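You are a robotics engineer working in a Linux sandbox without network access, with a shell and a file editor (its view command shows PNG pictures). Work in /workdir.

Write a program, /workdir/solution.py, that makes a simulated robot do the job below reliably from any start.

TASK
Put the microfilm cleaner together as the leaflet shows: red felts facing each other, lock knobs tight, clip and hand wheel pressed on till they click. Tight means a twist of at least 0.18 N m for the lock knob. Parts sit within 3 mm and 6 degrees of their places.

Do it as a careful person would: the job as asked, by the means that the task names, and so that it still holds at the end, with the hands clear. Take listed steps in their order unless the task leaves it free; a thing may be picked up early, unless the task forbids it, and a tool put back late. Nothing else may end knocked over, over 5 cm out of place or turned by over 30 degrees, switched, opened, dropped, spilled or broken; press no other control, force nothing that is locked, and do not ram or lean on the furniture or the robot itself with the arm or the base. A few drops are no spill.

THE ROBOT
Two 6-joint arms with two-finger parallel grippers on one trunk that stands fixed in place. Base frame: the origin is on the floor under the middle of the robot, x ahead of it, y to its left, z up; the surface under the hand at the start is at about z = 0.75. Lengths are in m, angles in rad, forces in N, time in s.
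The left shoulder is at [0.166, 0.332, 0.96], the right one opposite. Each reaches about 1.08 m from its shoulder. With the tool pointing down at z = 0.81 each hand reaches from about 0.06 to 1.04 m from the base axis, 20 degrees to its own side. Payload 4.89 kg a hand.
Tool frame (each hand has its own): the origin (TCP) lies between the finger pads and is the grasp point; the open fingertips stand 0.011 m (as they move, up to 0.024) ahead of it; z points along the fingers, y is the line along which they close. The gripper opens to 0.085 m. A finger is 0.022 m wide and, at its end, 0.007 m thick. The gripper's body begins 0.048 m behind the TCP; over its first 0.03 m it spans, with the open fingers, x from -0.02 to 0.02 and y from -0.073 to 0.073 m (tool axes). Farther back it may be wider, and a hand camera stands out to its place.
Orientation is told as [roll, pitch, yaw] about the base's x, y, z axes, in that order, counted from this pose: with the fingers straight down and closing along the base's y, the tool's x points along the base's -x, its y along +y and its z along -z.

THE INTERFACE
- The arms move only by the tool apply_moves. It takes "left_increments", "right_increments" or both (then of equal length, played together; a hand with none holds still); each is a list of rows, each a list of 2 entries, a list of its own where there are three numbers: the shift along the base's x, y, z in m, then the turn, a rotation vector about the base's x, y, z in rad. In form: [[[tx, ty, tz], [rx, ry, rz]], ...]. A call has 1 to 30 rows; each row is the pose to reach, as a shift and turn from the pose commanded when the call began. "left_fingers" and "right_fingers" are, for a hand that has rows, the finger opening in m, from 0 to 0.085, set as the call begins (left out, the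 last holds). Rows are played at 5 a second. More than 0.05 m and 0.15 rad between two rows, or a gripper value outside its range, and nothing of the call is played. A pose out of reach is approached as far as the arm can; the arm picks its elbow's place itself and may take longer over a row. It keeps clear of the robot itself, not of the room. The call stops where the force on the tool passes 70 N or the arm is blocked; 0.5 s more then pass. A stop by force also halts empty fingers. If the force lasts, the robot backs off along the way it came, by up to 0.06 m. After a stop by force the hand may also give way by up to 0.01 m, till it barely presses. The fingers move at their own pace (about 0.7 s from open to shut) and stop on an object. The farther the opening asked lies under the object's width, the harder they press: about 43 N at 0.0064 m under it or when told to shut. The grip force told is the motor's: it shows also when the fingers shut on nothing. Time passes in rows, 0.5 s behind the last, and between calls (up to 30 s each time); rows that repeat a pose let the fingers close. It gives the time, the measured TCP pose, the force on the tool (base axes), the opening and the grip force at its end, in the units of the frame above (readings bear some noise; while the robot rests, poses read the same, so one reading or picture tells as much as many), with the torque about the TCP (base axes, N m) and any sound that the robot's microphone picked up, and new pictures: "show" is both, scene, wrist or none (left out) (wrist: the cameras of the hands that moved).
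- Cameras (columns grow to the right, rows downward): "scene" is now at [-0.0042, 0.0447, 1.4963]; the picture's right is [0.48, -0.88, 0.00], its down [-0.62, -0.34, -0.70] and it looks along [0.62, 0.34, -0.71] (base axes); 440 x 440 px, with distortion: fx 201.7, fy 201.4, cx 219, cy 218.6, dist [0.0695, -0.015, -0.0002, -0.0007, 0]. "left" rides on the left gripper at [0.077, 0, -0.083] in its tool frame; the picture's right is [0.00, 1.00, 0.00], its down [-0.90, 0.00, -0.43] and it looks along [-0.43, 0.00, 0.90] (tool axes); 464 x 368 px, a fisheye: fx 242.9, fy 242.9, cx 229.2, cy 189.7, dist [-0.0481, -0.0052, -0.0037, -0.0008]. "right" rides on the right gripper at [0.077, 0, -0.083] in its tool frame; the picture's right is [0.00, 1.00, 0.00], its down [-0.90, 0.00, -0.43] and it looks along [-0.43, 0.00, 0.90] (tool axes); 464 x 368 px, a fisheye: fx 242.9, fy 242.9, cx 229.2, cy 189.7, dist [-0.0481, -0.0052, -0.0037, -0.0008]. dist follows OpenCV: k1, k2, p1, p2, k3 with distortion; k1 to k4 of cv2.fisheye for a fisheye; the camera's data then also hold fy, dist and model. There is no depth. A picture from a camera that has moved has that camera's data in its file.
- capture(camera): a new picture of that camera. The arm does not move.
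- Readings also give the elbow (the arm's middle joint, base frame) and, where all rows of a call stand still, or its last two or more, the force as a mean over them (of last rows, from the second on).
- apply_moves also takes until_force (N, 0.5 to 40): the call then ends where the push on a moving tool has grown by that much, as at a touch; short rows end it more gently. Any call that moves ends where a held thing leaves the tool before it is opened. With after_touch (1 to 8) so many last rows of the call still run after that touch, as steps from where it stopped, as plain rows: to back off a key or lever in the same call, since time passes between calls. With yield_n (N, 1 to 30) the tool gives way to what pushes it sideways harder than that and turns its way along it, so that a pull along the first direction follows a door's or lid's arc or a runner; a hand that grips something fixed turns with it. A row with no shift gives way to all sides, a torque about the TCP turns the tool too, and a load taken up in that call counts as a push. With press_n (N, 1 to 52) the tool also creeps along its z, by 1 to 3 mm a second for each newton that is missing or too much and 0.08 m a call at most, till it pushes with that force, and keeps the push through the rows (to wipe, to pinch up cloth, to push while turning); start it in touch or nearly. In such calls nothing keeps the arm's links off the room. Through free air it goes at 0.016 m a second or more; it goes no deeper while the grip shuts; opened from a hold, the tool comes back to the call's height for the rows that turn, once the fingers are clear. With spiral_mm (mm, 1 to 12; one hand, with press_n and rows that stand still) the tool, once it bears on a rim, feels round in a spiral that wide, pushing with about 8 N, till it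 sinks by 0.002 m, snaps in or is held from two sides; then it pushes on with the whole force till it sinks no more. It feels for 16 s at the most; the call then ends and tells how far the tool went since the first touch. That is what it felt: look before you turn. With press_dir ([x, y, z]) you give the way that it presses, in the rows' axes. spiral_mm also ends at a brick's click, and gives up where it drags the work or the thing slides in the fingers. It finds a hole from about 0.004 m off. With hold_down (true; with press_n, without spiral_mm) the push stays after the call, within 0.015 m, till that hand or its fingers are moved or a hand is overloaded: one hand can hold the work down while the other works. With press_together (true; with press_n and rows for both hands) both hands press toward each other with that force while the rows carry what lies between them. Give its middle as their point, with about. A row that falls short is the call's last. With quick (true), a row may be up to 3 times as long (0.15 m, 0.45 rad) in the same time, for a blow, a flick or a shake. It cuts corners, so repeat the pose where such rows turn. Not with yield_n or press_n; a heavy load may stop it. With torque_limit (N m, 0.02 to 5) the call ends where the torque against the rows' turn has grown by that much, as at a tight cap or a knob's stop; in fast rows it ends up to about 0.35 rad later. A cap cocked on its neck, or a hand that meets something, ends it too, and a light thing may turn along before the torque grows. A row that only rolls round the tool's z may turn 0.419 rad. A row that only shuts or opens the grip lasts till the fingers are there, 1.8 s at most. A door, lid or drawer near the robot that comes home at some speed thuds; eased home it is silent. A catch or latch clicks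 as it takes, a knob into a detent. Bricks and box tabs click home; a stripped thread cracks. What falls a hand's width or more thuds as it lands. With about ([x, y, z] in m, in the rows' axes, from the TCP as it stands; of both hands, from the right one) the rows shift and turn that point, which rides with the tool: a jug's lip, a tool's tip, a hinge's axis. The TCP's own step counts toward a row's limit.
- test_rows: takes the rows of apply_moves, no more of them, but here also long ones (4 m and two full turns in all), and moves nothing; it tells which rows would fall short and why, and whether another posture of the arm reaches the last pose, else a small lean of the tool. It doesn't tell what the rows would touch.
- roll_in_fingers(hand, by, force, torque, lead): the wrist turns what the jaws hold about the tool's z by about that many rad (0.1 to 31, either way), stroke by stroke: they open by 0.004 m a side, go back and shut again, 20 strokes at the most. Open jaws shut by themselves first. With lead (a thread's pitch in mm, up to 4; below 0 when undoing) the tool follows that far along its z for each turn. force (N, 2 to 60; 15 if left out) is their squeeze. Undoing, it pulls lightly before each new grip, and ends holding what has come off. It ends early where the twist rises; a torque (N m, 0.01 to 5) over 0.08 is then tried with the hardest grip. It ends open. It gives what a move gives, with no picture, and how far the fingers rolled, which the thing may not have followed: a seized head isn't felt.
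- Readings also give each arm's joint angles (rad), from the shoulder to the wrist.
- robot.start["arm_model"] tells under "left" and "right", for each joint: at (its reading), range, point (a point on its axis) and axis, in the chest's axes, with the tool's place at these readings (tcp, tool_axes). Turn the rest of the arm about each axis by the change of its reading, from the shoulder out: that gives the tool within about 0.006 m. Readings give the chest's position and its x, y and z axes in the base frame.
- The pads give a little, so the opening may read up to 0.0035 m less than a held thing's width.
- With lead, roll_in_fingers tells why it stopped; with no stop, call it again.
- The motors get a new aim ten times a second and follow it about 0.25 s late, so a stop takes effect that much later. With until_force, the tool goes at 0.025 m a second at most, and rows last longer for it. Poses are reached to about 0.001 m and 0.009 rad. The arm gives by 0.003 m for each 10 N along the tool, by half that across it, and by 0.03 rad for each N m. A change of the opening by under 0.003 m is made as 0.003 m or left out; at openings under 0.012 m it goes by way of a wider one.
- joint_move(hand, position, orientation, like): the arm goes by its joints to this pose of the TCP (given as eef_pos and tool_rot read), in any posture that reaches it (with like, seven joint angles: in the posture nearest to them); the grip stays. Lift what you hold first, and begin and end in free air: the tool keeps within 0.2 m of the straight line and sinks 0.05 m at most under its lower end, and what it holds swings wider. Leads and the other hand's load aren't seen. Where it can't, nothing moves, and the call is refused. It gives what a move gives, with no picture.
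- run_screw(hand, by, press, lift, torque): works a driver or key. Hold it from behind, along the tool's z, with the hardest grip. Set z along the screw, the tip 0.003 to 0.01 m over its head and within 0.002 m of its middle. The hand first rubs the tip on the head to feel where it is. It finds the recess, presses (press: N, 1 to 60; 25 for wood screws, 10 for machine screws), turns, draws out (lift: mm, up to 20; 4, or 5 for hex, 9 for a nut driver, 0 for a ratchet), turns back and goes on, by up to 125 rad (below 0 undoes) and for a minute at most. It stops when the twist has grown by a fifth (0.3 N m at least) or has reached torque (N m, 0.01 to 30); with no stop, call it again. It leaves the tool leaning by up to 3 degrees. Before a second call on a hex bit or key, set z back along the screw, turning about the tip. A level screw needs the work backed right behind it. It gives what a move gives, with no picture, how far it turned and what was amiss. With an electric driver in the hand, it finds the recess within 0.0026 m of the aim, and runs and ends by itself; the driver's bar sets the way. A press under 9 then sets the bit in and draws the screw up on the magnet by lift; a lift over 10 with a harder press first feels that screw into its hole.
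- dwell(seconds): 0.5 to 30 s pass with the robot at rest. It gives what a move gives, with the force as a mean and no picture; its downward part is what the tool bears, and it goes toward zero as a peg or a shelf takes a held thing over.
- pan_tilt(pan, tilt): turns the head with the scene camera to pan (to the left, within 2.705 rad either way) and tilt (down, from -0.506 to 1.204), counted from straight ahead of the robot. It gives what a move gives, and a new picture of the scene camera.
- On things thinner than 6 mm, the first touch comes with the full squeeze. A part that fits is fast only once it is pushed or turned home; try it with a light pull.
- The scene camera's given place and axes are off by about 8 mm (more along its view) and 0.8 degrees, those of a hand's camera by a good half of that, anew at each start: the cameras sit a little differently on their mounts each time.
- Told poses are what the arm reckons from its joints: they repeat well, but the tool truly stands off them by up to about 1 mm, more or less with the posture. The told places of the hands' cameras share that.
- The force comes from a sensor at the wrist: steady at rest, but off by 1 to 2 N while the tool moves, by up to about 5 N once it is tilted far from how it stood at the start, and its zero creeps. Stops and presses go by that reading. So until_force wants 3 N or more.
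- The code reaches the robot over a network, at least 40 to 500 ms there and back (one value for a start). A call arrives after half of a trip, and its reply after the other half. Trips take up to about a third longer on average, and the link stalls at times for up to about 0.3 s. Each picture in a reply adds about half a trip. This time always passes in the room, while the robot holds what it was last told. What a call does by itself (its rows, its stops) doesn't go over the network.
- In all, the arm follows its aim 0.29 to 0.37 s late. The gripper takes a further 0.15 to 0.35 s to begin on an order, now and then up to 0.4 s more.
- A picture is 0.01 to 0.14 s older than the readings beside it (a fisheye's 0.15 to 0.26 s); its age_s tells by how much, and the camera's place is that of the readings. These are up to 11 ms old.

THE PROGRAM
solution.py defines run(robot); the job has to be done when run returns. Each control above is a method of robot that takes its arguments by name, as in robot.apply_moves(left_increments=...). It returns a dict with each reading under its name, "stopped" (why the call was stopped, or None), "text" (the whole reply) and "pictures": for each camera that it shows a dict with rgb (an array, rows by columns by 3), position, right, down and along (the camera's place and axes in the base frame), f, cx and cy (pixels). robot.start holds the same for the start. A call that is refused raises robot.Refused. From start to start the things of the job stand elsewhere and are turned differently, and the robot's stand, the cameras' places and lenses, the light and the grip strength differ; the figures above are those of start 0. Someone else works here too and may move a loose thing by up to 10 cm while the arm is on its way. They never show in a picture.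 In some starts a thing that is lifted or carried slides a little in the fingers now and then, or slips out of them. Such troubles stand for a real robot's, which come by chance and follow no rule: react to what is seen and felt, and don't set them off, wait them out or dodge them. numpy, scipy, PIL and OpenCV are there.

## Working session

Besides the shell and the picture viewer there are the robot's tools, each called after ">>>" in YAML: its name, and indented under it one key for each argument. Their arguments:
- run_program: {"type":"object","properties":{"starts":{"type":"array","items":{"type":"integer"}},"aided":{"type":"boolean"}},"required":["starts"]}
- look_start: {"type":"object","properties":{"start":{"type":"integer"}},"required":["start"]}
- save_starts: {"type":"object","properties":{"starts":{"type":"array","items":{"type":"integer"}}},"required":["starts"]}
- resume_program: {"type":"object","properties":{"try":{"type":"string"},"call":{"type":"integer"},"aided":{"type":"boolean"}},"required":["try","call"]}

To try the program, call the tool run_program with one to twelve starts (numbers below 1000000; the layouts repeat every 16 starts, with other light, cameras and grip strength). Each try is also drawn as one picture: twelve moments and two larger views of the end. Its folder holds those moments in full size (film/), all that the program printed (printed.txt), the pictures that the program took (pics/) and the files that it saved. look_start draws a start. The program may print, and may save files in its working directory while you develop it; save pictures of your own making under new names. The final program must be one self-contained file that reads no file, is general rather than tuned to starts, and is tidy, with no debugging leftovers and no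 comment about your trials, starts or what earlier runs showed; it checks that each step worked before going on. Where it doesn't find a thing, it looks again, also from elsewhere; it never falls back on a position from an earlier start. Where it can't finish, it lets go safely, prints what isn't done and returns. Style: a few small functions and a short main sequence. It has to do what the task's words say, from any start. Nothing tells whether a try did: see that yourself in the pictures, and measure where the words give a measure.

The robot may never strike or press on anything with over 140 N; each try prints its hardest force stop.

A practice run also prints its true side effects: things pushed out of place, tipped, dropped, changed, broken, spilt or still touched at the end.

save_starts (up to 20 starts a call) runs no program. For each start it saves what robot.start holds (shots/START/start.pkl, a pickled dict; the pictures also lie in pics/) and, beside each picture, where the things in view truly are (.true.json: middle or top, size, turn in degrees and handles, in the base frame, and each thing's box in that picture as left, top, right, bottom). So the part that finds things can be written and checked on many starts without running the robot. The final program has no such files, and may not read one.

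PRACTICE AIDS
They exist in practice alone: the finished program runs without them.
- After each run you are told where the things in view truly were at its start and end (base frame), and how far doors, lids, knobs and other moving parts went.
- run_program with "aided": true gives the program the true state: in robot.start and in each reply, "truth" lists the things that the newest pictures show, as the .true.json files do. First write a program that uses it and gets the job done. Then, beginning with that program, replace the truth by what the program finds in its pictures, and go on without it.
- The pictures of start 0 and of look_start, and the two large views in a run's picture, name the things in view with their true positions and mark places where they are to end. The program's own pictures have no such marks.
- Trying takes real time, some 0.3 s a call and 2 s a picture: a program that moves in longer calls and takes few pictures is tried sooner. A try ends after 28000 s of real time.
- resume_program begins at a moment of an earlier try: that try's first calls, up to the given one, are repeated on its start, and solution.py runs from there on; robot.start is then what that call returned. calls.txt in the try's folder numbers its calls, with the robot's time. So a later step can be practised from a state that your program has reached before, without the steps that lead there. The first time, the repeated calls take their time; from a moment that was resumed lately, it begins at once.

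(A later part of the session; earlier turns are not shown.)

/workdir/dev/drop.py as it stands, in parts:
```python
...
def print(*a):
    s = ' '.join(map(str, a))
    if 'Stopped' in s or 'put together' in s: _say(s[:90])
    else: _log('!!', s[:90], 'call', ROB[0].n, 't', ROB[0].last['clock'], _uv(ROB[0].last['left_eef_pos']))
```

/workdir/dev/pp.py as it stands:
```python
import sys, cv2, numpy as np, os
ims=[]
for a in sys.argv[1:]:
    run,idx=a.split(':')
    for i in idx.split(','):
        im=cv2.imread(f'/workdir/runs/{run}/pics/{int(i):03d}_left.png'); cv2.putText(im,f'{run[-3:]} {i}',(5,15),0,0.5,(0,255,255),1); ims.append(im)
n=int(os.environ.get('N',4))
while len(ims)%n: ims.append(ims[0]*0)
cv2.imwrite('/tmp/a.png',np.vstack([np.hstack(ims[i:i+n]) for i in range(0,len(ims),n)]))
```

>>> run_program:
  starts: [4000,4001,4002,4003,4004,4005,4006,4007,4008,4009,4010,4011]

```text
start 4000: the program ran to its end; ended at 808 s after 414 calls; force stops 0; side effects: none; picture: runs/039_start4000/film.png
truly, at the start (base frame, m): film platter middle [0.908, 0.858, 0.769], turned 105.0 degrees; film platter middle [0.75, 0.143, 0.769], turned -54.0 degrees; film roll middle [0.491, 0.044, 0.767], turned 169.0 degrees; empty core middle [0.66, 0.8, 0.767], turned -84.0 degrees; guide roller middle [0.633, 0.858, 0.77], turned -70.0 degrees; dust roller middle [0.574, 0.742, 0.769], turned -138.0 degrees; felt pad block middle [0.661, 0.041, 0.77], turned 31.0 degrees; felt pad block middle [0.573, 0.226, 0.77], turned 165.0 degrees; lock knob middle [0.919, 0.723, 0.759], turned -88.0 degrees; lock knob middle [0.432, 0.191, 0.759], turned -23.0 degrees; pad clip middle [0.749, 0.745, 0.756], turned -78.0 degrees; hand wheel middle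 [0.926, 0.13, 0.77], turned -60.0 degrees; cleaner deck middle [0.66, 0.45, 0.79], turned -90.0 degrees
truly, at the end (base frame, m): film platter middle [0.693, 0.535, 0.802], turned 90.0 degrees; film platter middle [0.693, 0.365, 0.802], turned 0.0 degrees; film roll middle [0.693, 0.534, 0.803], turned -136.0 degrees; empty core middle [0.693, 0.365, 0.803], turned -136.0 degrees; guide roller middle [0.606, 0.38, 0.803], turned -51.0 degrees; dust roller middle [0.606, 0.56, 0.802], turned -143.0 degrees; felt pad block middle [0.596, 0.455, 0.8], turned -90.0 degrees; felt pad block middle [0.617, 0.455, 0.8], turned 90.0 degrees; lock knob middle [0.693, 0.535, 0.831], turned 91.0 degrees; lock knob middle [0.693, 0.365, 0.831], turned 107.0 degrees; pad clip middle [0.606, 0.455, 0.827], turned -90.0 degrees; hand wheel middle [0.606, 0.324, 0.803], turned -91.0 degrees; cleaner deck middle [0.66, 0.45, 0.79], turned -90.0 degrees; leaflet middle [0.879, 0.45, 0.883], turned -90.0 degrees
truly, parts that move: lamp three post turns from -25 (shut) to 25 (open) degrees: 0 at the start, 0 to 0 on the way, 0 at the end; lamp three shade turns from -50 (shut) to 50 (open) degrees: 0 at the start, 0 to 0 on the way, 0 at the end
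The cleaner is put together.

start 4001: the program ran to its end; ended at 582 s after 330 calls; force stops 0; side effects: none; picture: runs/039_start4001/film.png
truly, at the start (base frame, m): film platter middle [0.413, 0.614, 0.769], turned 2.0 degrees; film platter middle [0.612, -0.071, 0.769], turned -86.0 degrees; film roll middle [0.766, -0.063, 0.767], turned -51.0 degrees; empty core middle [0.644, 0.568, 0.767], turned 101.0 degrees; guide roller middle [0.854, 0.641, 0.77], turned -143.0 degrees; dust roller middle [0.763, 0.755, 0.769], turned 7.0 degrees; felt pad block middle [0.435, 0.097, 0.77], turned -23.0 degrees; felt pad block middle [0.718, 0.027, 0.77], turned -7.0 degrees; lock knob middle [0.631, 0.693, 0.759], turned -117.0 degrees; lock knob middle [0.578, -0.182, 0.759], turned -143.0 degrees; pad clip middle [0.751, 0.605, 0.756], turned 41.0 degrees; hand wheel middle [0.637, 0.084, 0.77], turned -160.0 degrees; cleaner deck middle [0.61, 0.3, 0.79], turned -90.0 degrees; leaflet middle [0.816, 0.293, 0.883], turned -89.0 degrees
truly, at the end (base frame, m): film platter middle [0.643, 0.385, 0.802], turned 0.0 degrees; film platter middle [0.643, 0.215, 0.802], turned -90.0 degrees; film roll middle [0.642, 0.385, 0.803], turned -25.0 degrees; empty core middle [0.643, 0.215, 0.803], turned 55.0 degrees; guide roller middle [0.556, 0.23, 0.803], turned 135.0 degrees; dust roller middle [0.556, 0.41, 0.802], turned -45.0 degrees; felt pad block middle [0.566, 0.305, 0.8], turned 90.0 degrees; felt pad block middle [0.546, 0.305, 0.8], turned -90.0 degrees; lock knob middle [0.643, 0.385, 0.831], turned -30.0 degrees; lock knob middle [0.643, 0.215, 0.831], turned -24.0 degrees; pad clip middle [0.556, 0.305, 0.827], turned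 90.0 degrees; hand wheel middle [0.556, 0.174, 0.803], turned -92.0 degrees; cleaner deck middle [0.61, 0.3, 0.79], turned -90.0 degrees; leaflet middle [0.816, 0.293, 0.883], turned -89.0 degrees
truly, parts that move: lamp three post turns from -25 (shut) to 25 (open) degrees: 0 at the start, 0 to 0 on the way, 0 at the end; lamp three shade turns from -50 (shut) to 50 (open) degrees: 0 at the start, 0 to 0 on the way, 0 at the end
The cleaner is put together.

start 4002: the program ran to its end; ended at 723 s after 373 calls; force stops 0; side effects: none; picture: runs/039_start4002/film.png
truly, at the start (base frame, m): film platter middle [0.635, 0.695, 0.769], turned -97.0 degrees; film platter middle [0.788, -0.007, 0.769], turned 1.0 degrees; film roll middle [0.666, -0.015, 0.767], turned 18.0 degrees; empty core middle [0.478, 0.822, 0.767], turned -37.0 degrees; guide roller middle [0.661, 0.828, 0.77], turned -112.0 degrees; dust roller middle [0.893, 0.731, 0.769], turned 58.0 degrees; felt pad block middle [0.509, -0.004, 0.77], turned -22.0 degrees; felt pad block middle [0.656, 0.168, 0.77], turned 173.0 degrees; lock knob middle [0.465, 0.603, 0.759], turned 72.0 degrees; lock knob middle [0.588, 0.179, 0.759], turned 143.0 degrees; pad clip middle [0.52, 0.715, 0.756], turned -46.0 degrees; hand wheel middle [0.659, 0.076, 0.77], turned -157.0 degrees; cleaner deck middle [0.61, 0.4, 0.79], turned -90.0 degrees
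truly, at the end (base frame, m): film platter middle [0.643, 0.485, 0.802], turned -90.0 degrees; film platter middle [0.643, 0.315, 0.802], turned -1.0 degrees; film roll middle [0.643, 0.485, 0.803], turned 56.0 degrees; empty core middle [0.643, 0.315, 0.803], turned -91.0 degrees; guide roller middle [0.556, 0.33, 0.803], turned -96.0 degrees; dust roller middle [0.556, 0.51, 0.802], turned 74.0 degrees; felt pad block middle [0.545, 0.405, 0.8], turned -89.0 degrees; felt pad block middle [0.566, 0.405, 0.8], turned 90.0 degrees; lock knob middle [0.643, 0.485, 0.831], turned 143.0 degrees; lock knob middle [0.643, 0.315, 0.831], turned -113.0 degrees; pad clip middle [0.556, 0.405, 0.827], turned -90.0 degrees; hand wheel middle [0.556, 0.274, 0.803], turned -92.0 degrees; cleaner deck middle [0.61, 0.4, 0.79], turned -90.0 degrees; leaflet middle [0.829, 0.4, 0.883], turned -90.0 degrees
truly, parts that move: lamp three post turns from -25 (shut) to 25 (open) degrees: 0 at the start, 0 to 0 on the way, 0 at the end; lamp three shade turns from -50 (shut) to 50 (open) degrees: 0 at the start, 0 to 0 on the way, 0 at the end
The cleaner is put together.

start 4003: the program ran to its end; ended at 752 s after 381 calls; force stops 0; side effects: none; picture: runs/039_start4003/film.png
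truly, at the start (base frame, m): film platter middle [0.677, 0.724, 0.769], turned -120.0 degrees; film platter middle [0.683, 0.098, 0.769], turned -63.0 degrees; film roll middle [0.447, 0.3, 0.767], turned 128.0 degrees; empty core middle [0.433, 0.54, 0.767], turned -177.0 degrees; guide roller middle [0.47, 0.786, 0.77], turned -153.0 degrees; dust roller middle [0.663, 0.86, 0.769], turned -171.0 degrees; felt pad block middle [0.886, 0.131, 0.77], turned 104.0 degrees; felt pad block middle [0.685, -0.048, 0.77], turned -4.0 degrees; lock knob middle [0.875, 0.665, 0.759], turned -164.0 degrees; lock knob middle [0.825, -0.011, 0.759], turned -142.0 degrees; pad clip middle [0.76, 0.906, 0.756], turned -139.0 degrees; hand wheel middle [0.571, 0.021, 0.77], turned -10.0 degrees; cleaner deck middle [0.61, 0.4, 0.79], turned -90.0 degrees; leaflet middle [0.829, 0.4, 0.883], turned -90.0 degrees
truly, at the end (base frame, m): film platter middle [0.643, 0.484, 0.802], turned -179.0 degrees; film platter middle [0.643, 0.314, 0.802], turned -90.0 degrees; film roll middle [0.643, 0.484, 0.803], turned 148.0 degrees; empty core middle [0.643, 0.314, 0.803], turned 132.0 degrees; guide roller middle [0.556, 0.33, 0.803], turned -151.0 degrees; dust roller middle [0.556, 0.51, 0.802], turned 173.0 degrees; felt pad block middle [0.567, 0.404, 0.8], turned 90.0 degrees; felt pad block middle [0.546, 0.404, 0.8], turned -90.0 degrees; lock knob middle [0.643, 0.485, 0.831], turned 46.0 degrees; lock knob middle [0.643, 0.315, 0.831], turned -4.0 degrees; pad clip middle [0.556, 0.405, 0.827], turned -90.0 degrees; hand wheel middle [0.556, 0.274, 0.803], turned -90.0 degrees; cleaner deck middle [0.61, 0.4, 0.79], turned -90.0 degrees; leaflet middle [0.829, 0.4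, 0.883], turned -90.0 degrees
truly, parts that move: lamp three post turns from -25 (shut) to 25 (open) degrees: 0 at the start, 0 to 0 on the way, 0 at the end; lamp three shade turns from -50 (shut) to 50 (open) degrees: 0 at the start, 0 to 0 on the way, 0 at the end
pad clip: the arm was stopped in row 13 (left hand): the held thing left the tool; the commanded pose is now the measured one
The cleaner is put together.

start 4004: the program ran to its end; ended at 988 s after 460 calls; force stops 0; side effects: none; picture: runs/039_start4004/film.png
truly, at the start (base frame, m): film platter middle [0.592, 0.628, 0.769], turned -176.0 degrees; film platter middle [0.442, 0.117, 0.769], turned -91.0 degrees; film roll middle [0.699, 0.119, 0.767], turned -149.0 degrees; empty core middle [0.696, 0.777, 0.767], turned -62.0 degrees; guide roller middle [0.867, 0.616, 0.77], turned -87.0 degrees; dust roller middle [0.713, 0.626, 0.769], turned -110.0 degrees; felt pad block middle [0.648, -0.038, 0.77], turned 105.0 degrees; felt pad block middle [0.603, -0.102, 0.77], turned 162.0 degrees; lock knob middle [0.848, 0.697, 0.759], turned 75.0 degrees; lock knob middle [0.807, -0.157, 0.759], turned -144.0 degrees; pad clip middle [0.515, 0.756, 0.756], turned -105.0 degrees; hand wheel middle [0.842, -0.022, 0.77], turned 159.0 degrees; cleaner deck middle [0.66, 0.35, 0.79], turned -90.0 degrees
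truly, at the end (base frame, m): film platter middle [0.692, 0.435, 0.802], turned -179.0 degrees; film platter middle [0.693, 0.265, 0.802], turned -91.0 degrees; film roll middle [0.692, 0.435, 0.803], turned -135.0 degrees; empty core middle [0.692, 0.265, 0.803], turned -106.0 degrees; guide roller middle [0.606, 0.28, 0.803], turned -31.0 degrees; dust roller middle [0.605, 0.46, 0.802], turned -118.0 degrees; felt pad block middle [0.616, 0.355, 0.8], turned 91.0 degrees; felt pad block middle [0.595, 0.356, 0.8], turned -90.0 degrees; lock knob middle [0.693, 0.435, 0.831], turned 159.0 degrees; lock knob middle [0.693, 0.265, 0.831], turned 103.0 degrees; pad clip middle [0.606, 0.355, 0.827], turned -90.0 degrees; hand wheel middle [0.606, 0.224, 0.803], turned -90.0 degrees; cleaner deck middle [0.66, 0.35, 0.79], turned -90.0 degrees; leaflet middle [0.87, 0.357, 0.883], turned -88.0 degrees
truly, parts that move: lamp three post turns from -25 (shut) to 25 (open) degrees: 0 at the start, 0 to 0 on the way, 0 at the end; lamp three shade turns from -50 (shut) to 50 (open) degrees: 0 at the start, 0 to 0 on the way, 0 at the end
take-up lock knob: the arm was stopped in row 11 (left hand): the held thing left the tool; the commanded pose is now the measured one
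pad clip: the part slipped out of the fingers
guide roller: the part is no longer where it was seen
The cleaner is put together.

start 4005: the program ran to its end; ended at 829 s after 435 calls; force stops 0; side effects: none; picture: runs/039_start4005/film.png
truly, at the start (base frame, m): film platter middle [0.797, 0.687, 0.769], turned -82.0 degrees; film platter middle [0.706, 0.149, 0.769], turned -62.0 degrees; film roll middle [0.604, -0.009, 0.767], turned -56.0 degrees; empty core middle [0.918, 0.694, 0.767], turned -29.0 degrees; guide roller middle [0.882, 0.78, 0.77], turned 110.0 degrees; dust roller middle [0.615, 0.64, 0.769], turned 58.0 degrees; felt pad block middle [0.756, 0.024, 0.77], turned -17.0 degrees; felt pad block middle [0.869, 0.035, 0.77], turned 85.0 degrees; lock knob middle [0.777, 0.877, 0.759], turned -149.0 degrees; lock knob middle [0.467, 0.21, 0.759], turned -160.0 degrees; pad clip middle [0.68, 0.789, 0.756], turned -21.0 degrees; hand wheel middle [0.831, -0.033, 0.77], turned 111.0 degrees; cleaner deck middle [0.66, 0.4, 0.79], turned -90.0 degrees
truly, at the end (base frame, m): film platter middle [0.692, 0.485, 0.802], turned -91.0 degrees; film platter middle [0.692, 0.315, 0.802], turned -90.0 degrees; film roll middle [0.692, 0.485, 0.803], turned -8.0 degrees; empty core middle [0.692, 0.314, 0.803], turned 97.0 degrees; guide roller middle [0.606, 0.33, 0.803], turned 150.0 degrees; dust roller middle [0.606, 0.509, 0.802], turned 39.0 degrees; felt pad block middle [0.616, 0.404, 0.8], turned 90.0 degrees; felt pad block middle [0.594, 0.405, 0.8], turned -90.0 degrees; lock knob middle [0.692, 0.315, 0.831], turned -81.0 degrees; lock knob middle [0.692, 0.485, 0.831], turned 51.0 degrees; pad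 clip middle [0.605, 0.405, 0.827], turned 90.0 degrees; hand wheel middle [0.605, 0.274, 0.803], turned -88.0 degrees; cleaner deck middle [0.659, 0.4, 0.79], turned -90.0 degrees; leaflet middle [0.879, 0.4, 0.883], turned -90.0 degrees
truly, parts that move: lamp three post turns from -25 (shut) to 25 (open) degrees: 0 at the start, 0 to 0 on the way, 0 at the end; lamp three shade turns from -50 (shut) to 50 (open) degrees: 0 at the start, 0 to 0 on the way, 0 at the end
feed platter: the part slipped out of the fingers
empty core: there is no clear way for the hand
empty core: the arm was stopped in row 9 (left hand): the held thing left the tool; the commanded pose is now the measured one
feed lock knob: the arm was stopped in row 21 (left hand): the held thing left the tool; the commanded pose is now the measured one
The cleaner is put together.

start 4006: the program ran to its end; ended at 723 s after 380 calls; force stops 0; side effects: none; picture: runs/039_start4006/film.png
truly, at the start (base frame, m): film platter middle [0.486, 0.727, 0.769], turned 115.0 degrees; film platter middle [0.692, -0.017, 0.769], turned -95.0 degrees; film roll middle [0.473, 0.071, 0.767], turned 150.0 degrees; empty core middle [0.864, 0.593, 0.767], turned -129.0 degrees; guide roller middle [0.691, 0.536, 0.77], turned 158.0 degrees; dust roller middle [0.703, 0.784, 0.769], turned 67.0 degrees; felt pad block middle [0.807, -0.035, 0.77], turned -6.0 degrees; felt pad block middle [0.442, -0.103, 0.77], turned -178.0 degrees; lock knob middle [0.63, 0.549, 0.759], turned 37.0 degrees; lock knob middle [0.78, -0.157, 0.759], turned -106.0 degrees; pad clip middle [0.699, 0.633, 0.756], turned -136.0 degrees; hand wheel middle [0.535, -0.019, 0.77], turned 114.0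 degrees; cleaner deck middle [0.61, 0.3, 0.79], turned -90.0 degrees; leaflet middle [0.829, 0.3, 0.883], turned -90.0 degrees
truly, at the end (base frame, m): film platter middle [0.643, 0.385, 0.802], turned 89.0 degrees; film platter middle [0.643, 0.215, 0.802], turned -90.0 degrees; film roll middle [0.642, 0.385, 0.803], turned 170.0 degrees; empty core middle [0.642, 0.215, 0.803], turned -82.0 degrees; guide roller middle [0.556, 0.23, 0.803], turned 87.0 degrees; dust roller middle [0.556, 0.41, 0.802], turned 13.0 degrees; felt pad block middle [0.566, 0.305, 0.8], turned 90.0 degrees; felt pad block middle [0.546, 0.305, 0.8], turned -90.0 degrees; lock knob middle [0.643, 0.385, 0.831], turned 114.0 degrees; lock knob middle [0.643, 0.215, 0.831], turned 35.0 degrees; pad clip middle [0.556, 0.305, 0.827], turned -90.0 degrees; hand wheel middle [0.556, 0.174, 0.803], turned -89.0 degrees; cleaner deck middle [0.61, 0.3, 0.79], turned -90.0 degrees; leaflet middle [0.829, 0.3, 0.883], turned -90.0 degrees
truly, parts that move: lamp three post turns from -25 (shut) to 25 (open) degrees: 0 at the start, 0 to 0 on the way, 0 at the end; lamp three shade turns from -50 (shut) to 50 (open) degrees: 0 at the start, 0 to 0 on the way, 0 at the end
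The cleaner is put together.

start 4007: the program ran to its end; ended at 1118 s after 597 calls; force stops 0; side effects: none; picture: runs/039_start4007/film.png
truly, at the start (base frame, m): film platter middle [0.855, 0.694, 0.769], turned -21.0 degrees; film platter middle [0.62, 0.011, 0.769], turned 60.0 degrees; film roll middle [0.421, -0.074, 0.767], turned 25.0 degrees; empty core middle [0.865, 0.555, 0.767], turned 2.0 degrees; guide roller middle [0.72, 0.722, 0.77], turned 38.0 degrees; dust roller middle [0.673, 0.63, 0.769], turned -43.0 degrees; felt pad block middle [0.682, -0.194, 0.77], turned 112.0 degrees; felt pad block middle [0.512, -0.06, 0.77], turned -63.0 degrees; lock knob middle [0.458, 0.551, 0.759], turned 134.0 degrees; lock knob middle [0.847, -0.087, 0.759], turned 161.0 degrees; pad clip middle [0.377, 0.497, 0.756], turned 78.0 degrees; hand wheel middle [0.769, -0.043, 0.77], turned -129.0 degrees; cleaner deck middle [0.61, 0.3, 0.79], turned -90.0 degrees; leaflet middle [0.819, 0.282, 0.883], turned -90.0 degrees
truly, at the end (base frame, m): film platter middle [0.643, 0.215, 0.802], turned -90.0 degrees; film platter middle [0.642, 0.385, 0.802], turned 89.0 degrees; film roll middle [0.642, 0.385, 0.803], turned 78.0 degrees; empty core middle [0.643, 0.215, 0.803], turned 116.0 degrees; guide roller middle [0.556, 0.23, 0.803], turned -108.0 degrees; dust roller middle [0.556, 0.41, 0.802], turned -78.0 degrees; felt pad block middle [0.545, 0.305, 0.8], turned -90.0 degrees; felt pad block middle [0.566, 0.305, 0.8], turned 90.0 degrees; lock knob middle [0.643, 0.385, 0.831], turned -138.0 degrees; lock knob middle [0.643, 0.215, 0.831], turned -85.0 degrees; pad clip middle [0.556, 0.305, 0.827], turned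 90.0 degrees; hand wheel middle [0.556, 0.174, 0.803], turned -90.0 degrees; cleaner deck middle [0.61, 0.3, 0.79], turned -90.0 degrees; leaflet middle [0.819, 0.282, 0.883], turned -90.0 degrees
truly, parts that move: lamp three post turns from -25 (shut) to 25 (open) degrees: 0 at the start, 0 to 0 on the way, 0 at the end; lamp three shade turns from -50 (shut) to 50 (open) degrees: 0 at the start, 0 to 0 on the way, 0 at the end
empty core: the arm was stopped in row 9 (left hand): the held thing left the tool; the commanded pose is now the measured one
empty core: the part has shifted in the fingers
feed lock knob: the part is no longer where it was seen
far felt: the part has shifted in the fingers
guide roller: the arm was stopped in row 8 (left hand): the held thing left the tool; the commanded pose is now the measured one
The cleaner is put together.

start 4008: the program ran to its end; ended at 796 s after 448 calls; force stops 0; side effects: none; picture: runs/039_start4008/film.png
truly, at the start (base frame, m): film platter middle [0.691, 0.583, 0.769], turned -85.0 degrees; film platter middle [0.748, 0.034, 0.769], turned -80.0 degrees; film roll middle [0.509, 0.032, 0.767], turned -1.0 degrees; empty core middle [0.899, 0.793, 0.767], turned -111.0 degrees; guide roller middle [0.922, 0.607, 0.77], turned -100.0 degrees; dust roller middle [0.555, 0.761, 0.769], turned 6.0 degrees; felt pad block middle [0.509, 0.229, 0.77], turned -79.0 degrees; felt pad block middle [0.658, 0.091, 0.77], turned 127.0 degrees; lock knob middle [0.686, 0.791, 0.759], turned 94.0 degrees; lock knob middle [0.857, 0.074, 0.759], turned 152.0 degrees; pad clip middle [0.766, 0.73, 0.756], turned -175.0 degrees; hand wheel middle [0.852, -0.099, 0.77], turned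 127.0 degrees; cleaner deck middle [0.66, 0.35, 0.79], turned -90.0 degrees
truly, at the end (base frame, m): film platter middle [0.692, 0.435, 0.802], turned -90.0 degrees; film platter middle [0.693, 0.265, 0.802], turned -90.0 degrees; film roll middle [0.692, 0.435, 0.803], turned 35.0 degrees; empty core middle [0.693, 0.264, 0.803], turned -135.0 degrees; guide roller middle [0.606, 0.28, 0.803], turned -110.0 degrees; dust roller middle [0.606, 0.46, 0.802], turned 7.0 degrees; felt pad block middle [0.617, 0.355, 0.8], turned 90.0 degrees; felt pad block middle [0.596, 0.354, 0.8], turned -90.0 degrees; lock knob middle [0.693, 0.435, 0.831], turned 176.0 degrees; lock knob middle [0.693, 0.265, 0.831], turned -159.0 degrees; pad clip middle [0.606, 0.355, 0.827], turned -90.0 degrees; hand wheel middle [0.606, 0.224, 0.803], turned -91.0 degrees; cleaner deck middle [0.66, 0.35, 0.79], turned -90.0 degrees; leaflet middle [0.879, 0.35, 0.883], turned -90.0 degrees
truly, parts that move: lamp three post turns from -25 (shut) to 25 (open) degrees: 0 at the start, 0 to 0 on the way, 0 at the end; lamp three shade turns from -50 (shut) to 50 (open) degrees: 0 at the start, 0 to 0 on the way, 0 at the end
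The cleaner is put together.

start 4009: the program ran to its end; ended at 705 s after 396 calls; force stops 0; side effects: none; picture: runs/039_start4009/film.png
truly, at the start (base frame, m): film platter middle [0.502, 0.652, 0.769], turned -119.0 degrees; film platter middle [0.784, -0.058, 0.769], turned -155.0 degrees; film roll middle [0.487, 0.151, 0.767], turned -82.0 degrees; empty core middle [0.45, 0.85, 0.767], turned 83.0 degrees; guide roller middle [0.695, 0.65, 0.77], turned -52.0 degrees; dust roller middle [0.647, 0.794, 0.769], turned 161.0 degrees; felt pad block middle [0.625, 0.073, 0.77], turned 152.0 degrees; felt pad block middle [0.73, 0.055, 0.77], turned 82.0 degrees; lock knob middle [0.526, 0.778, 0.759], turned -15.0 degrees; lock knob middle [0.677, 0.17, 0.759], turned 95.0 degrees; pad clip middle [0.749, 0.857, 0.756], turned -87.0 degrees; hand wheel middle [0.492, 0.069, 0.77], turned -98.0 degrees; cleaner deck middle [0.61, 0.4, 0.79], turned -90.0 degrees; leaflet middle [0.822, 0.38, 0.883], turned -92.0 degrees
truly, at the end (base frame, m): film platter middle [0.643, 0.485, 0.802], turned 180.0 degrees; film platter middle [0.643, 0.315, 0.802], turned -90.0 degrees; film roll middle [0.643, 0.484, 0.803], turned -51.0 degrees; empty core middle [0.643, 0.315, 0.803], turned 29.0 degrees; guide roller middle [0.556, 0.33, 0.803], turned -8.0 degrees; dust roller middle [0.555, 0.51, 0.802], turned 149.0 degrees; felt pad block middle [0.566, 0.405, 0.8], turned 90.0 degrees; felt pad block middle [0.545, 0.405, 0.8], turned -90.0 degrees; lock knob middle [0.643, 0.485, 0.831], turned -3.0 degrees; lock knob middle [0.643, 0.315, 0.831], turned -156.0 degrees; pad clip middle [0.556, 0.405, 0.827], turned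 -90.0 degrees; hand wheel middle [0.556, 0.274, 0.803], turned -91.0 degrees; cleaner deck middle [0.61, 0.4, 0.79], turned -90.0 degrees; leaflet middle [0.822, 0.38, 0.883], turned -92.0 degrees
truly, parts that move: lamp three post turns from -25 (shut) to 25 (open) degrees: 0 at the start, 0 to 0 on the way, 0 at the end
take-up platter: the part is no longer where it was seen
The cleaner is put together.

start 4010: the program ran to its end; ended at 685 s after 372 calls; force stops 0; side effects: none; picture: runs/039_start4010/film.png
truly, at the start (base frame, m): film platter middle [0.699, 0.678, 0.769], turned -90.0 degrees; film platter middle [0.665, 0.075, 0.769], turned -102.0 degrees; film roll middle [0.544, -0.069, 0.767], turned 133.0 degrees; empty core middle [0.544, 0.795, 0.767], turned 69.0 degrees; guide roller middle [0.661, 0.801, 0.77], turned 178.0 degrees; dust roller middle [0.428, 0.656, 0.769], turned 175.0 degrees; felt pad block middle [0.621, -0.016, 0.77], turned 104.0 degrees; felt pad block middle [0.76, 0.105, 0.77], turned -148.0 degrees; lock knob middle [0.792, 0.745, 0.759], turned 52.0 degrees; lock knob middle [0.83, 0.064, 0.759], turned -73.0 degrees; pad clip middle [0.575, 0.921, 0.756], turned 13.0 degrees; hand wheel middle [0.42, 0.261, 0.77], turned 45.0 degrees; cleaner deck middle [0.61, 0.4, 0.79], turned -90.0 degrees
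truly, at the end (base frame, m): film platter middle [0.643, 0.485, 0.802], turned -89.0 degrees; film platter middle [0.643, 0.315, 0.802], turned -89.0 degrees; film roll middle [0.643, 0.485, 0.803], turned -81.0 degrees; empty core middle [0.643, 0.315, 0.803], turned 13.0 degrees; guide roller middle [0.556, 0.33, 0.803], turned -175.0 degrees; dust roller middle [0.556, 0.51, 0.802], turned 96.0 degrees; felt pad block middle [0.546, 0.405, 0.8], turned -90.0 degrees; felt pad block middle [0.566, 0.405, 0.8], turned 90.0 degrees; lock knob middle [0.643, 0.485, 0.831], turned 146.0 degrees; lock knob middle [0.643, 0.315, 0.831], turned 49.0 degrees; pad clip middle [0.556, 0.405, 0.827], turned 90.0 degrees; hand wheel middle [0.556, 0.274, 0.803], turned -89.0 degrees; cleaner deck middle [0.61, 0.4, 0.79], turned -90.0 degrees; leaflet middle [0.829, 0.4, 0.883], turned -90.0 degrees
truly, parts that move: lamp three post turns from -25 (shut) to 25 (open) degrees: 0 at the start, 0 to 0 on the way, 0 at the end; lamp three shade turns from -50 (shut) to 50 (open) degrees: 0 at the start, 0 to 0 on the way, 0 at the end
film roll: the arm was stopped in row 16 (left hand): the held thing left the tool; the commanded pose is now the measured one
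feed lock knob: the part slipped out of the fingers
dust roller: the arm was stopped in row 4 (left hand): the held thing left the tool; the commanded pose is now the measured one
The cleaner is put together.

start 4011: the program ran to its end; ended at 761 s after 388 calls; force stops 0; side effects: none; picture: runs/039_start4011/film.png
truly, at the start (base frame, m): film platter middle [0.695, 0.672, 0.769], turned -110.0 degrees; film platter middle [0.629, 0.084, 0.769], turned -74.0 degrees; film roll middle [0.486, 0.044, 0.767], turned -14.0 degrees; empty core middle [0.462, 0.68, 0.767], turned -106.0 degrees; guide roller middle [0.564, 0.629, 0.77], turned 10.0 degrees; dust roller middle [0.602, 0.875, 0.769], turned -102.0 degrees; felt pad block middle [0.497, 0.198, 0.77], turned -130.0 degrees; felt pad block middle [0.826, 0.048, 0.77], turned -43.0 degrees; lock knob middle [0.871, 0.718, 0.759], turned -157.0 degrees; lock knob middle [0.747, -0.017, 0.759], turned -65.0 degrees; pad clip middle [0.678, 0.846, 0.756], turned 94.0 degrees; hand wheel middle [0.753, 0.059, 0.77], turned 109.0 degrees; cleaner deck middle [0.61, 0.4, 0.79], turned -90.0 degrees
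truly, at the end (base frame, m): film platter middle [0.643, 0.485, 0.802], turned -89.0 degrees; film platter middle [0.643, 0.315, 0.802], turned -90.0 degrees; film roll middle [0.642, 0.484, 0.803], turned 43.0 degrees; empty core middle [0.643, 0.315, 0.803], turned -148.0 degrees; guide roller middle [0.556, 0.33, 0.803], turned 40.0 degrees; dust roller middle [0.556, 0.51, 0.802], turned -133.0 degrees; felt pad block middle [0.566, 0.404, 0.8], turned 90.0 degrees; felt pad block middle [0.545, 0.404, 0.8], turned -90.0 degrees; lock knob middle [0.643, 0.485, 0.831], turned -39.0 degrees; lock knob middle [0.643, 0.315, 0.831], turned 65.0 degrees; pad clip middle [0.556, 0.405, 0.827], turned 90.0 degrees; hand wheel middle [0.556, 0.274, 0.803], turned -89.0 degrees; cleaner deck middle [0.61, 0.4, 0.79], turned -90.0 degrees; leaflet middle [0.829, 0.4, 0.883], turned -90.0 degrees
truly, parts that move: lamp three post turns from -25 (shut) to 25 (open) degrees: 0 at the start, 0 to 0 on the way, 0 at the end; lamp three shade turns from -50 (shut) to 50 (open) degrees: 0 at the start, 0 to 0 on the way, 0 at the end
near felt: the arm was stopped in row 16 (left hand): the held thing left the tool; the commanded pose is now the measured one
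dust roller: the part has shifted in the fingers
The cleaner is put together.
```

```bash
cd /workdir; python3 - <<'E'
import cv2,glob,numpy as np
ims=[]
for s in range(4000,4012):
    f=sorted(glob.glob(f'runs/039_start{s}/pics/*_left.png'))[-1]
    im=cv2.imread(f); cv2.putText(im,str(s),(5,15),0,0.5,(0,255,255),1); ims.append(im)
cv2.imwrite('/tmp/b.png',np.vstack([np.hstack(ims[i:i+4]) for i in range(0,12,4)]))
E
diff <(cat src/*.py) solution.py && diff solution.py runs/039_start4011/solution.py && echo same
for s in 4005 4007 4010; do echo $s; ls runs/039_start$s/pics | grep left.png | sed 's/_left.png//' | tr '\n' ' '; echo; done
```

```text
same
4005
000 003 006 008 011 013 016 018 021 023 026 030 032 034 037 039 041 044 047 049 053 062 065 068 070 074 079 087 089 092 095 100 107 109 112 115 120 127 129 133 135 137 140 143 152 154 157 159 162 167 174 176 178 181 191 193 195 198 201 210 212 214 217 220 224 274 276 278 282 286 337 339 342 345 349 357 359 362 366 374 376 379 381 384 388 396 398 401 404 408 422 425 427 430 434 440 442 444 447 453 459 461 463 466 470 483 
4007
000 003 006 008 010 013 015 018 020 023 025 029 031 034 036 038 041 043 046 048 052 058 065 068 070 074 080 087 090 092 095 101 108 110 112 117 127 129 132 134 137 147 149 152 154 159 168 170 173 175 178 183 194 196 198 200 202 204 207 209 212 214 217 219 222 226 233 235 237 240 244 246 248 250 254 258 351 353 355 358 360 362 364 366 368 370 374 383 385 387 390 393 397 446 448 451 454 458 467 469 472 474 477 481 489 491 493 497 501 509 511 513 516 520 535 537 539 542 546 552 555 557 560 568 570 572 574 578 586 588 590 592 596 605 607 609 611 614 618 624 627 629 632 636 650 
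4010
000 003 006 008 010 013 015 018 020 023 025 029 032 034 036 039 041 043 046 048 052 057 064 067 069 073 078 085 087 090 093 104 106 109 112 115 120 127 129 131 135 140 146 149 151 154 162 165 167 169 172 177 225 227 229 232 237 273 275 277 280 285 293 295 298 301 305 314 316 318 321 325 338 340 342 345 354 356 358 360 363 368 374 376 378 381 385 392 394 396 399 403 416 
```

View /tmp/b.png

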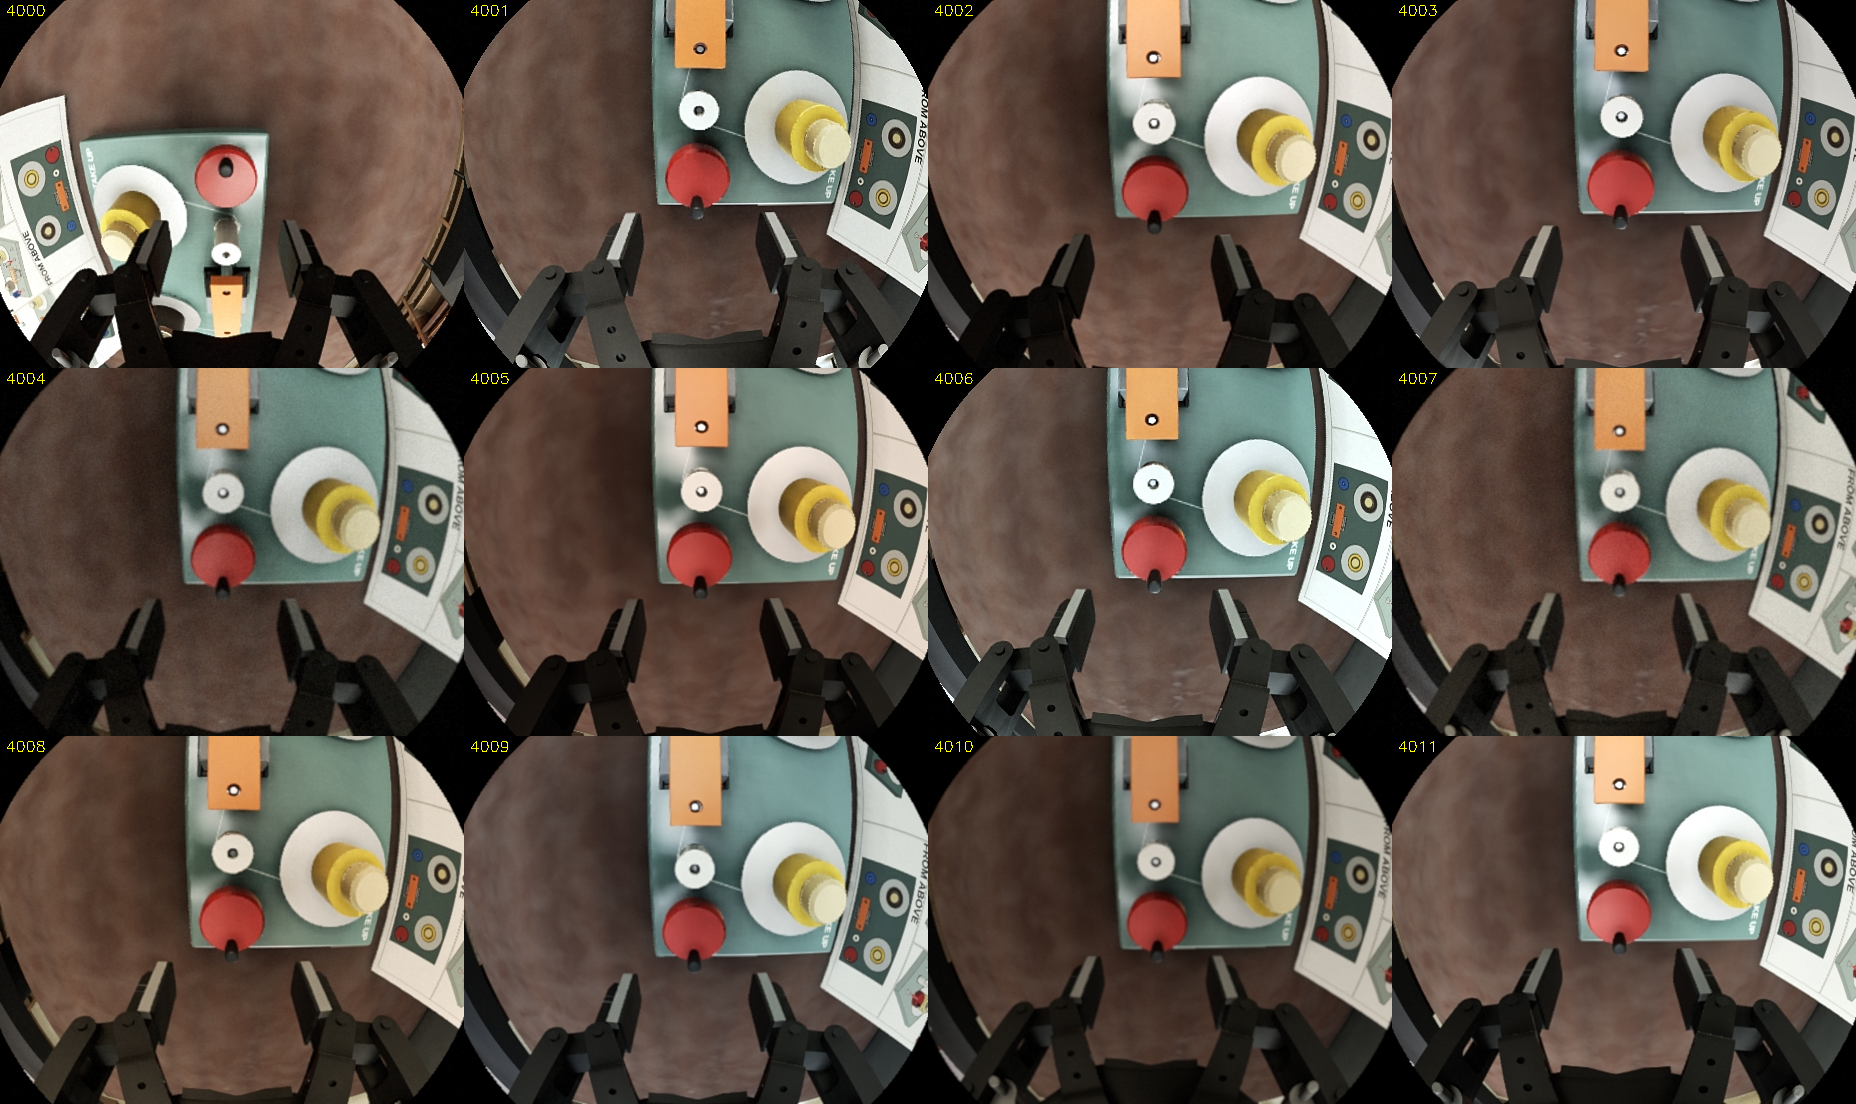

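View /workdir/runs/039_start4007/film.png

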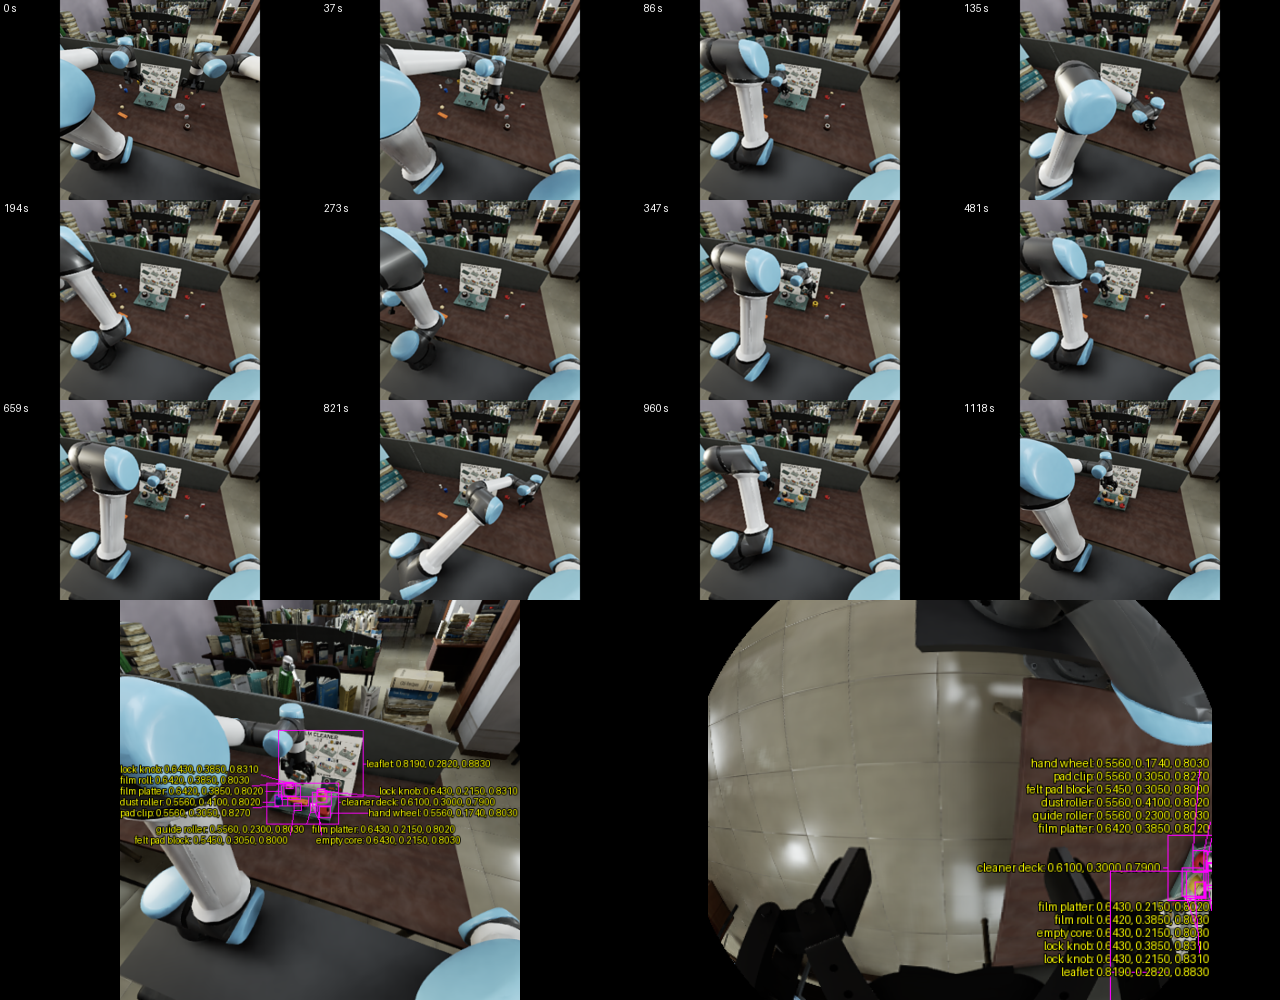

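```bash
cd /workdir; N=4 python3 dev/pp.py 039_start4005:129,133,137,143,152,157 039_start4007:117,127,132,137,147,154,560,568,572,578 039_start4010:085,093,338,345
```

```text
(no output)
```

View /tmp/a.png

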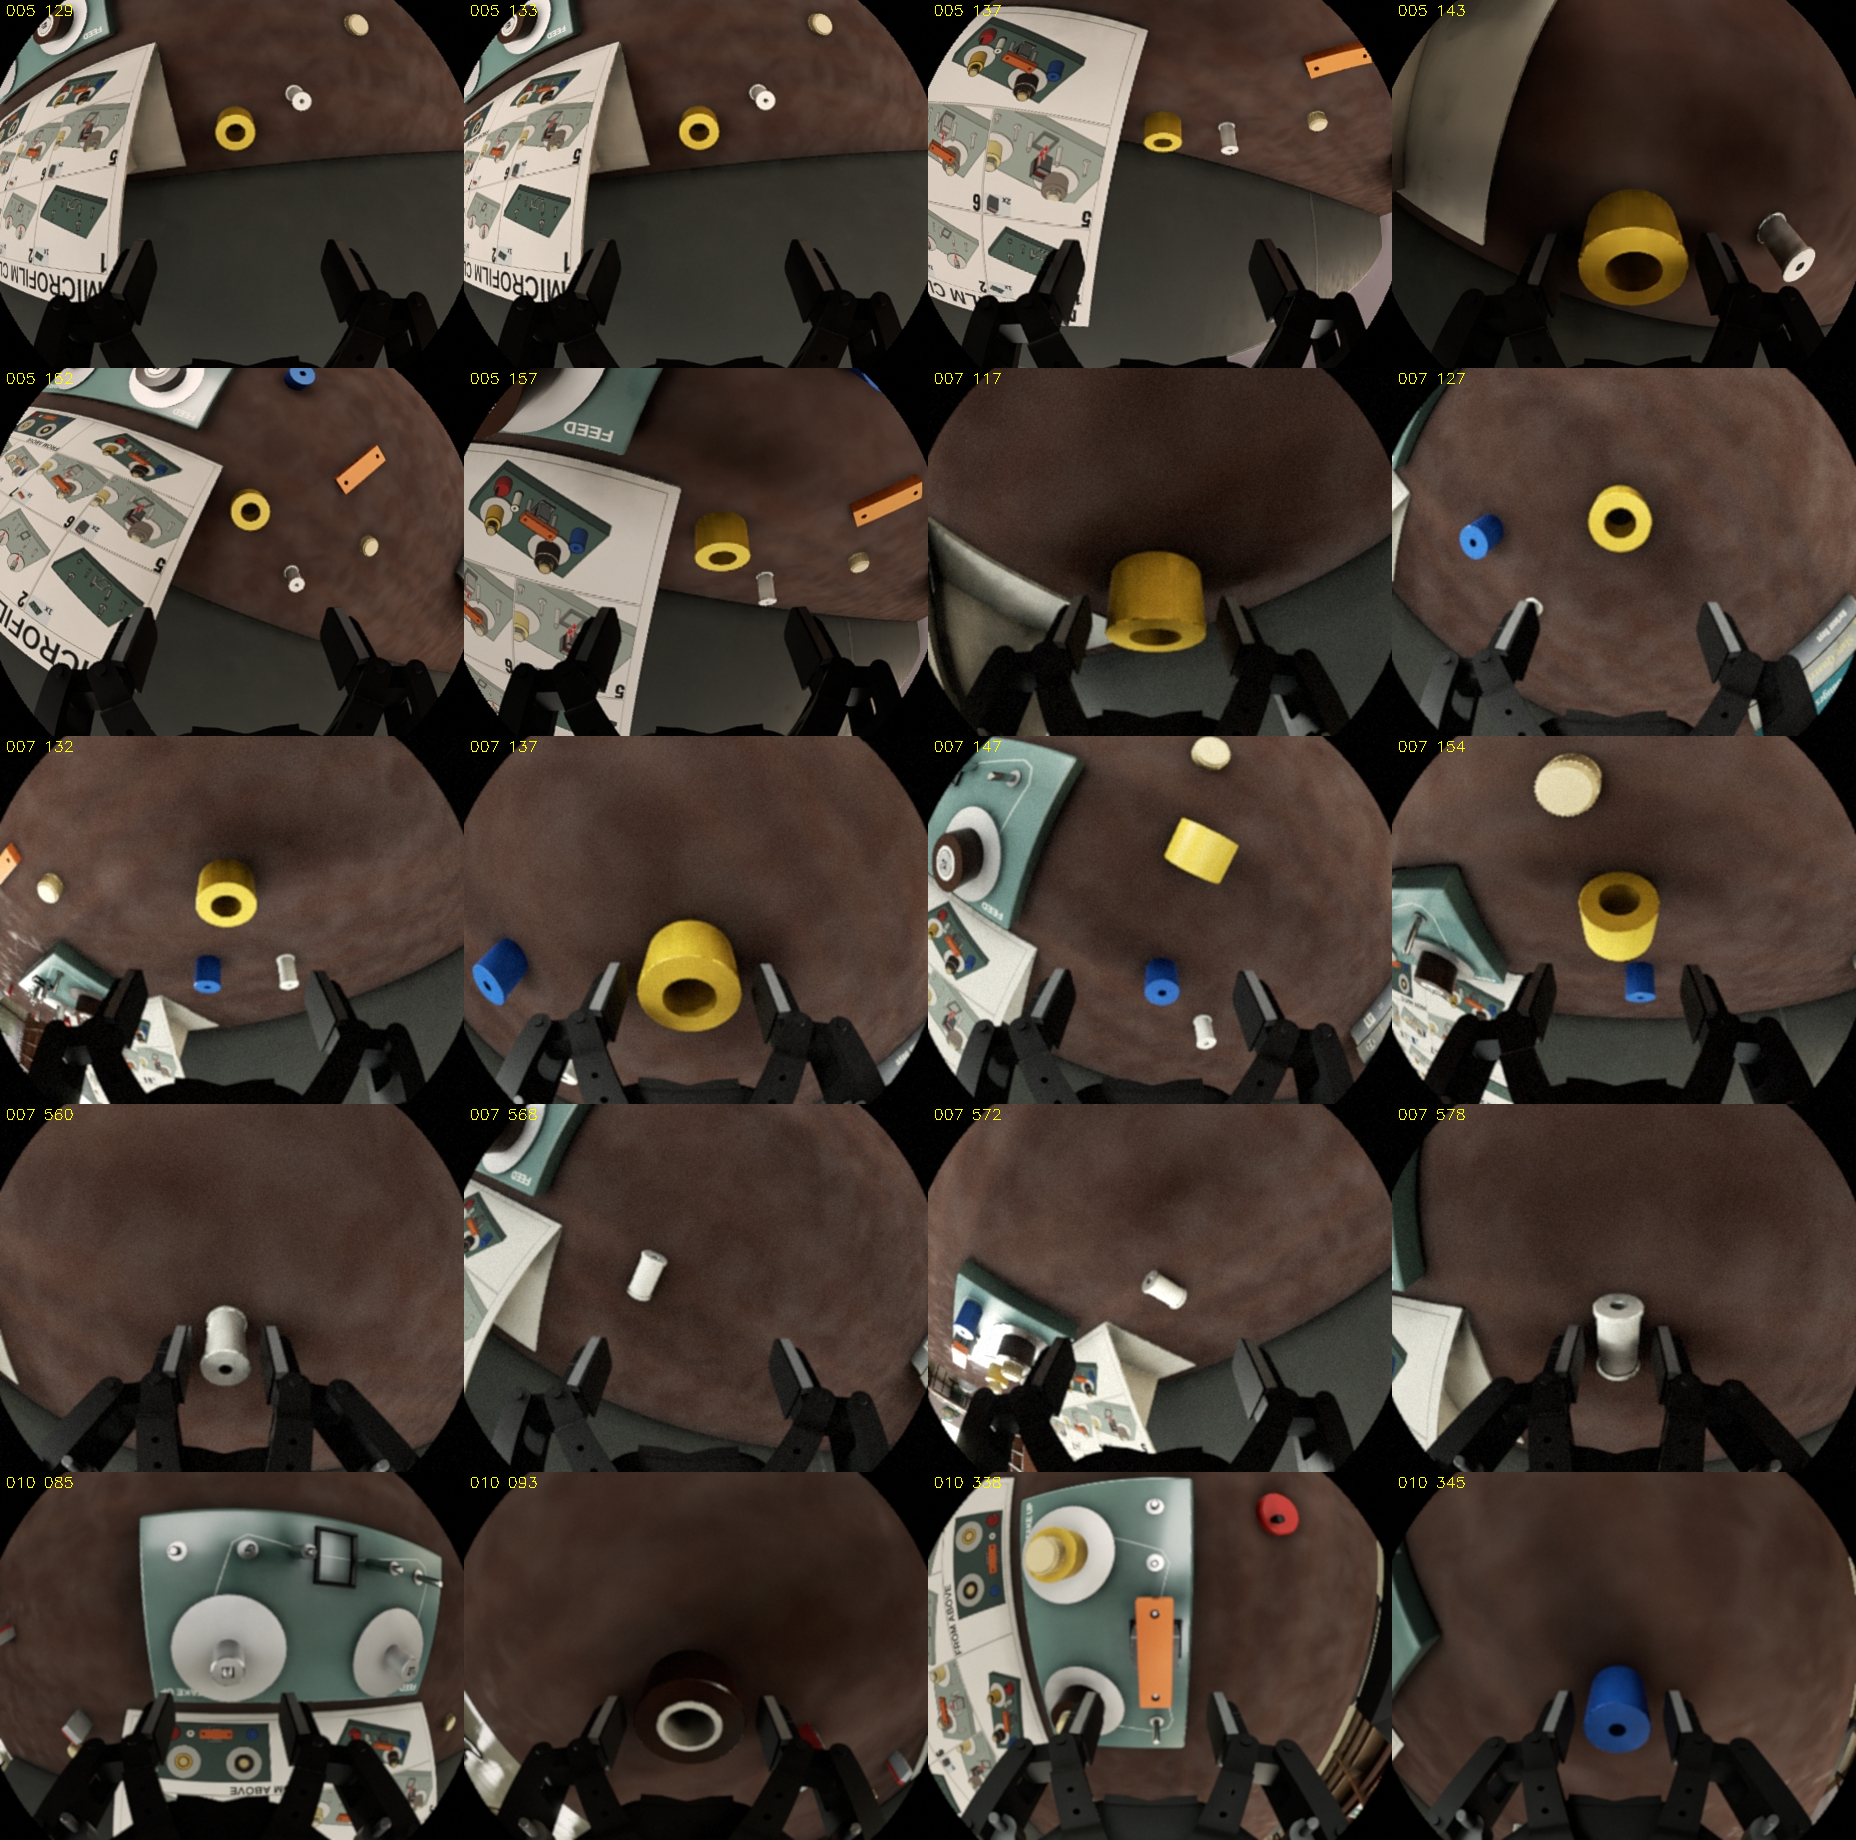

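```bash
cd /workdir; for s in 4005 4007 4010; do tail -n 2 runs/039_start$s/calls.txt; done
```

```text
434 825.2 s apply_moves
435 828.5 s apply_moves
596 1115.0 s apply_moves
597 1118.4 s apply_moves
371 681.5 s apply_moves
372 684.8 s apply_moves
```

```bash
cd /workdir; cp solution.py final_039.py; cat > solution.py <<'E'
def run(robot):
    print([(t['name'], t['tilt']) for t in robot.capture(camera='left')['truth']])
E
```

```text
(no output)
```

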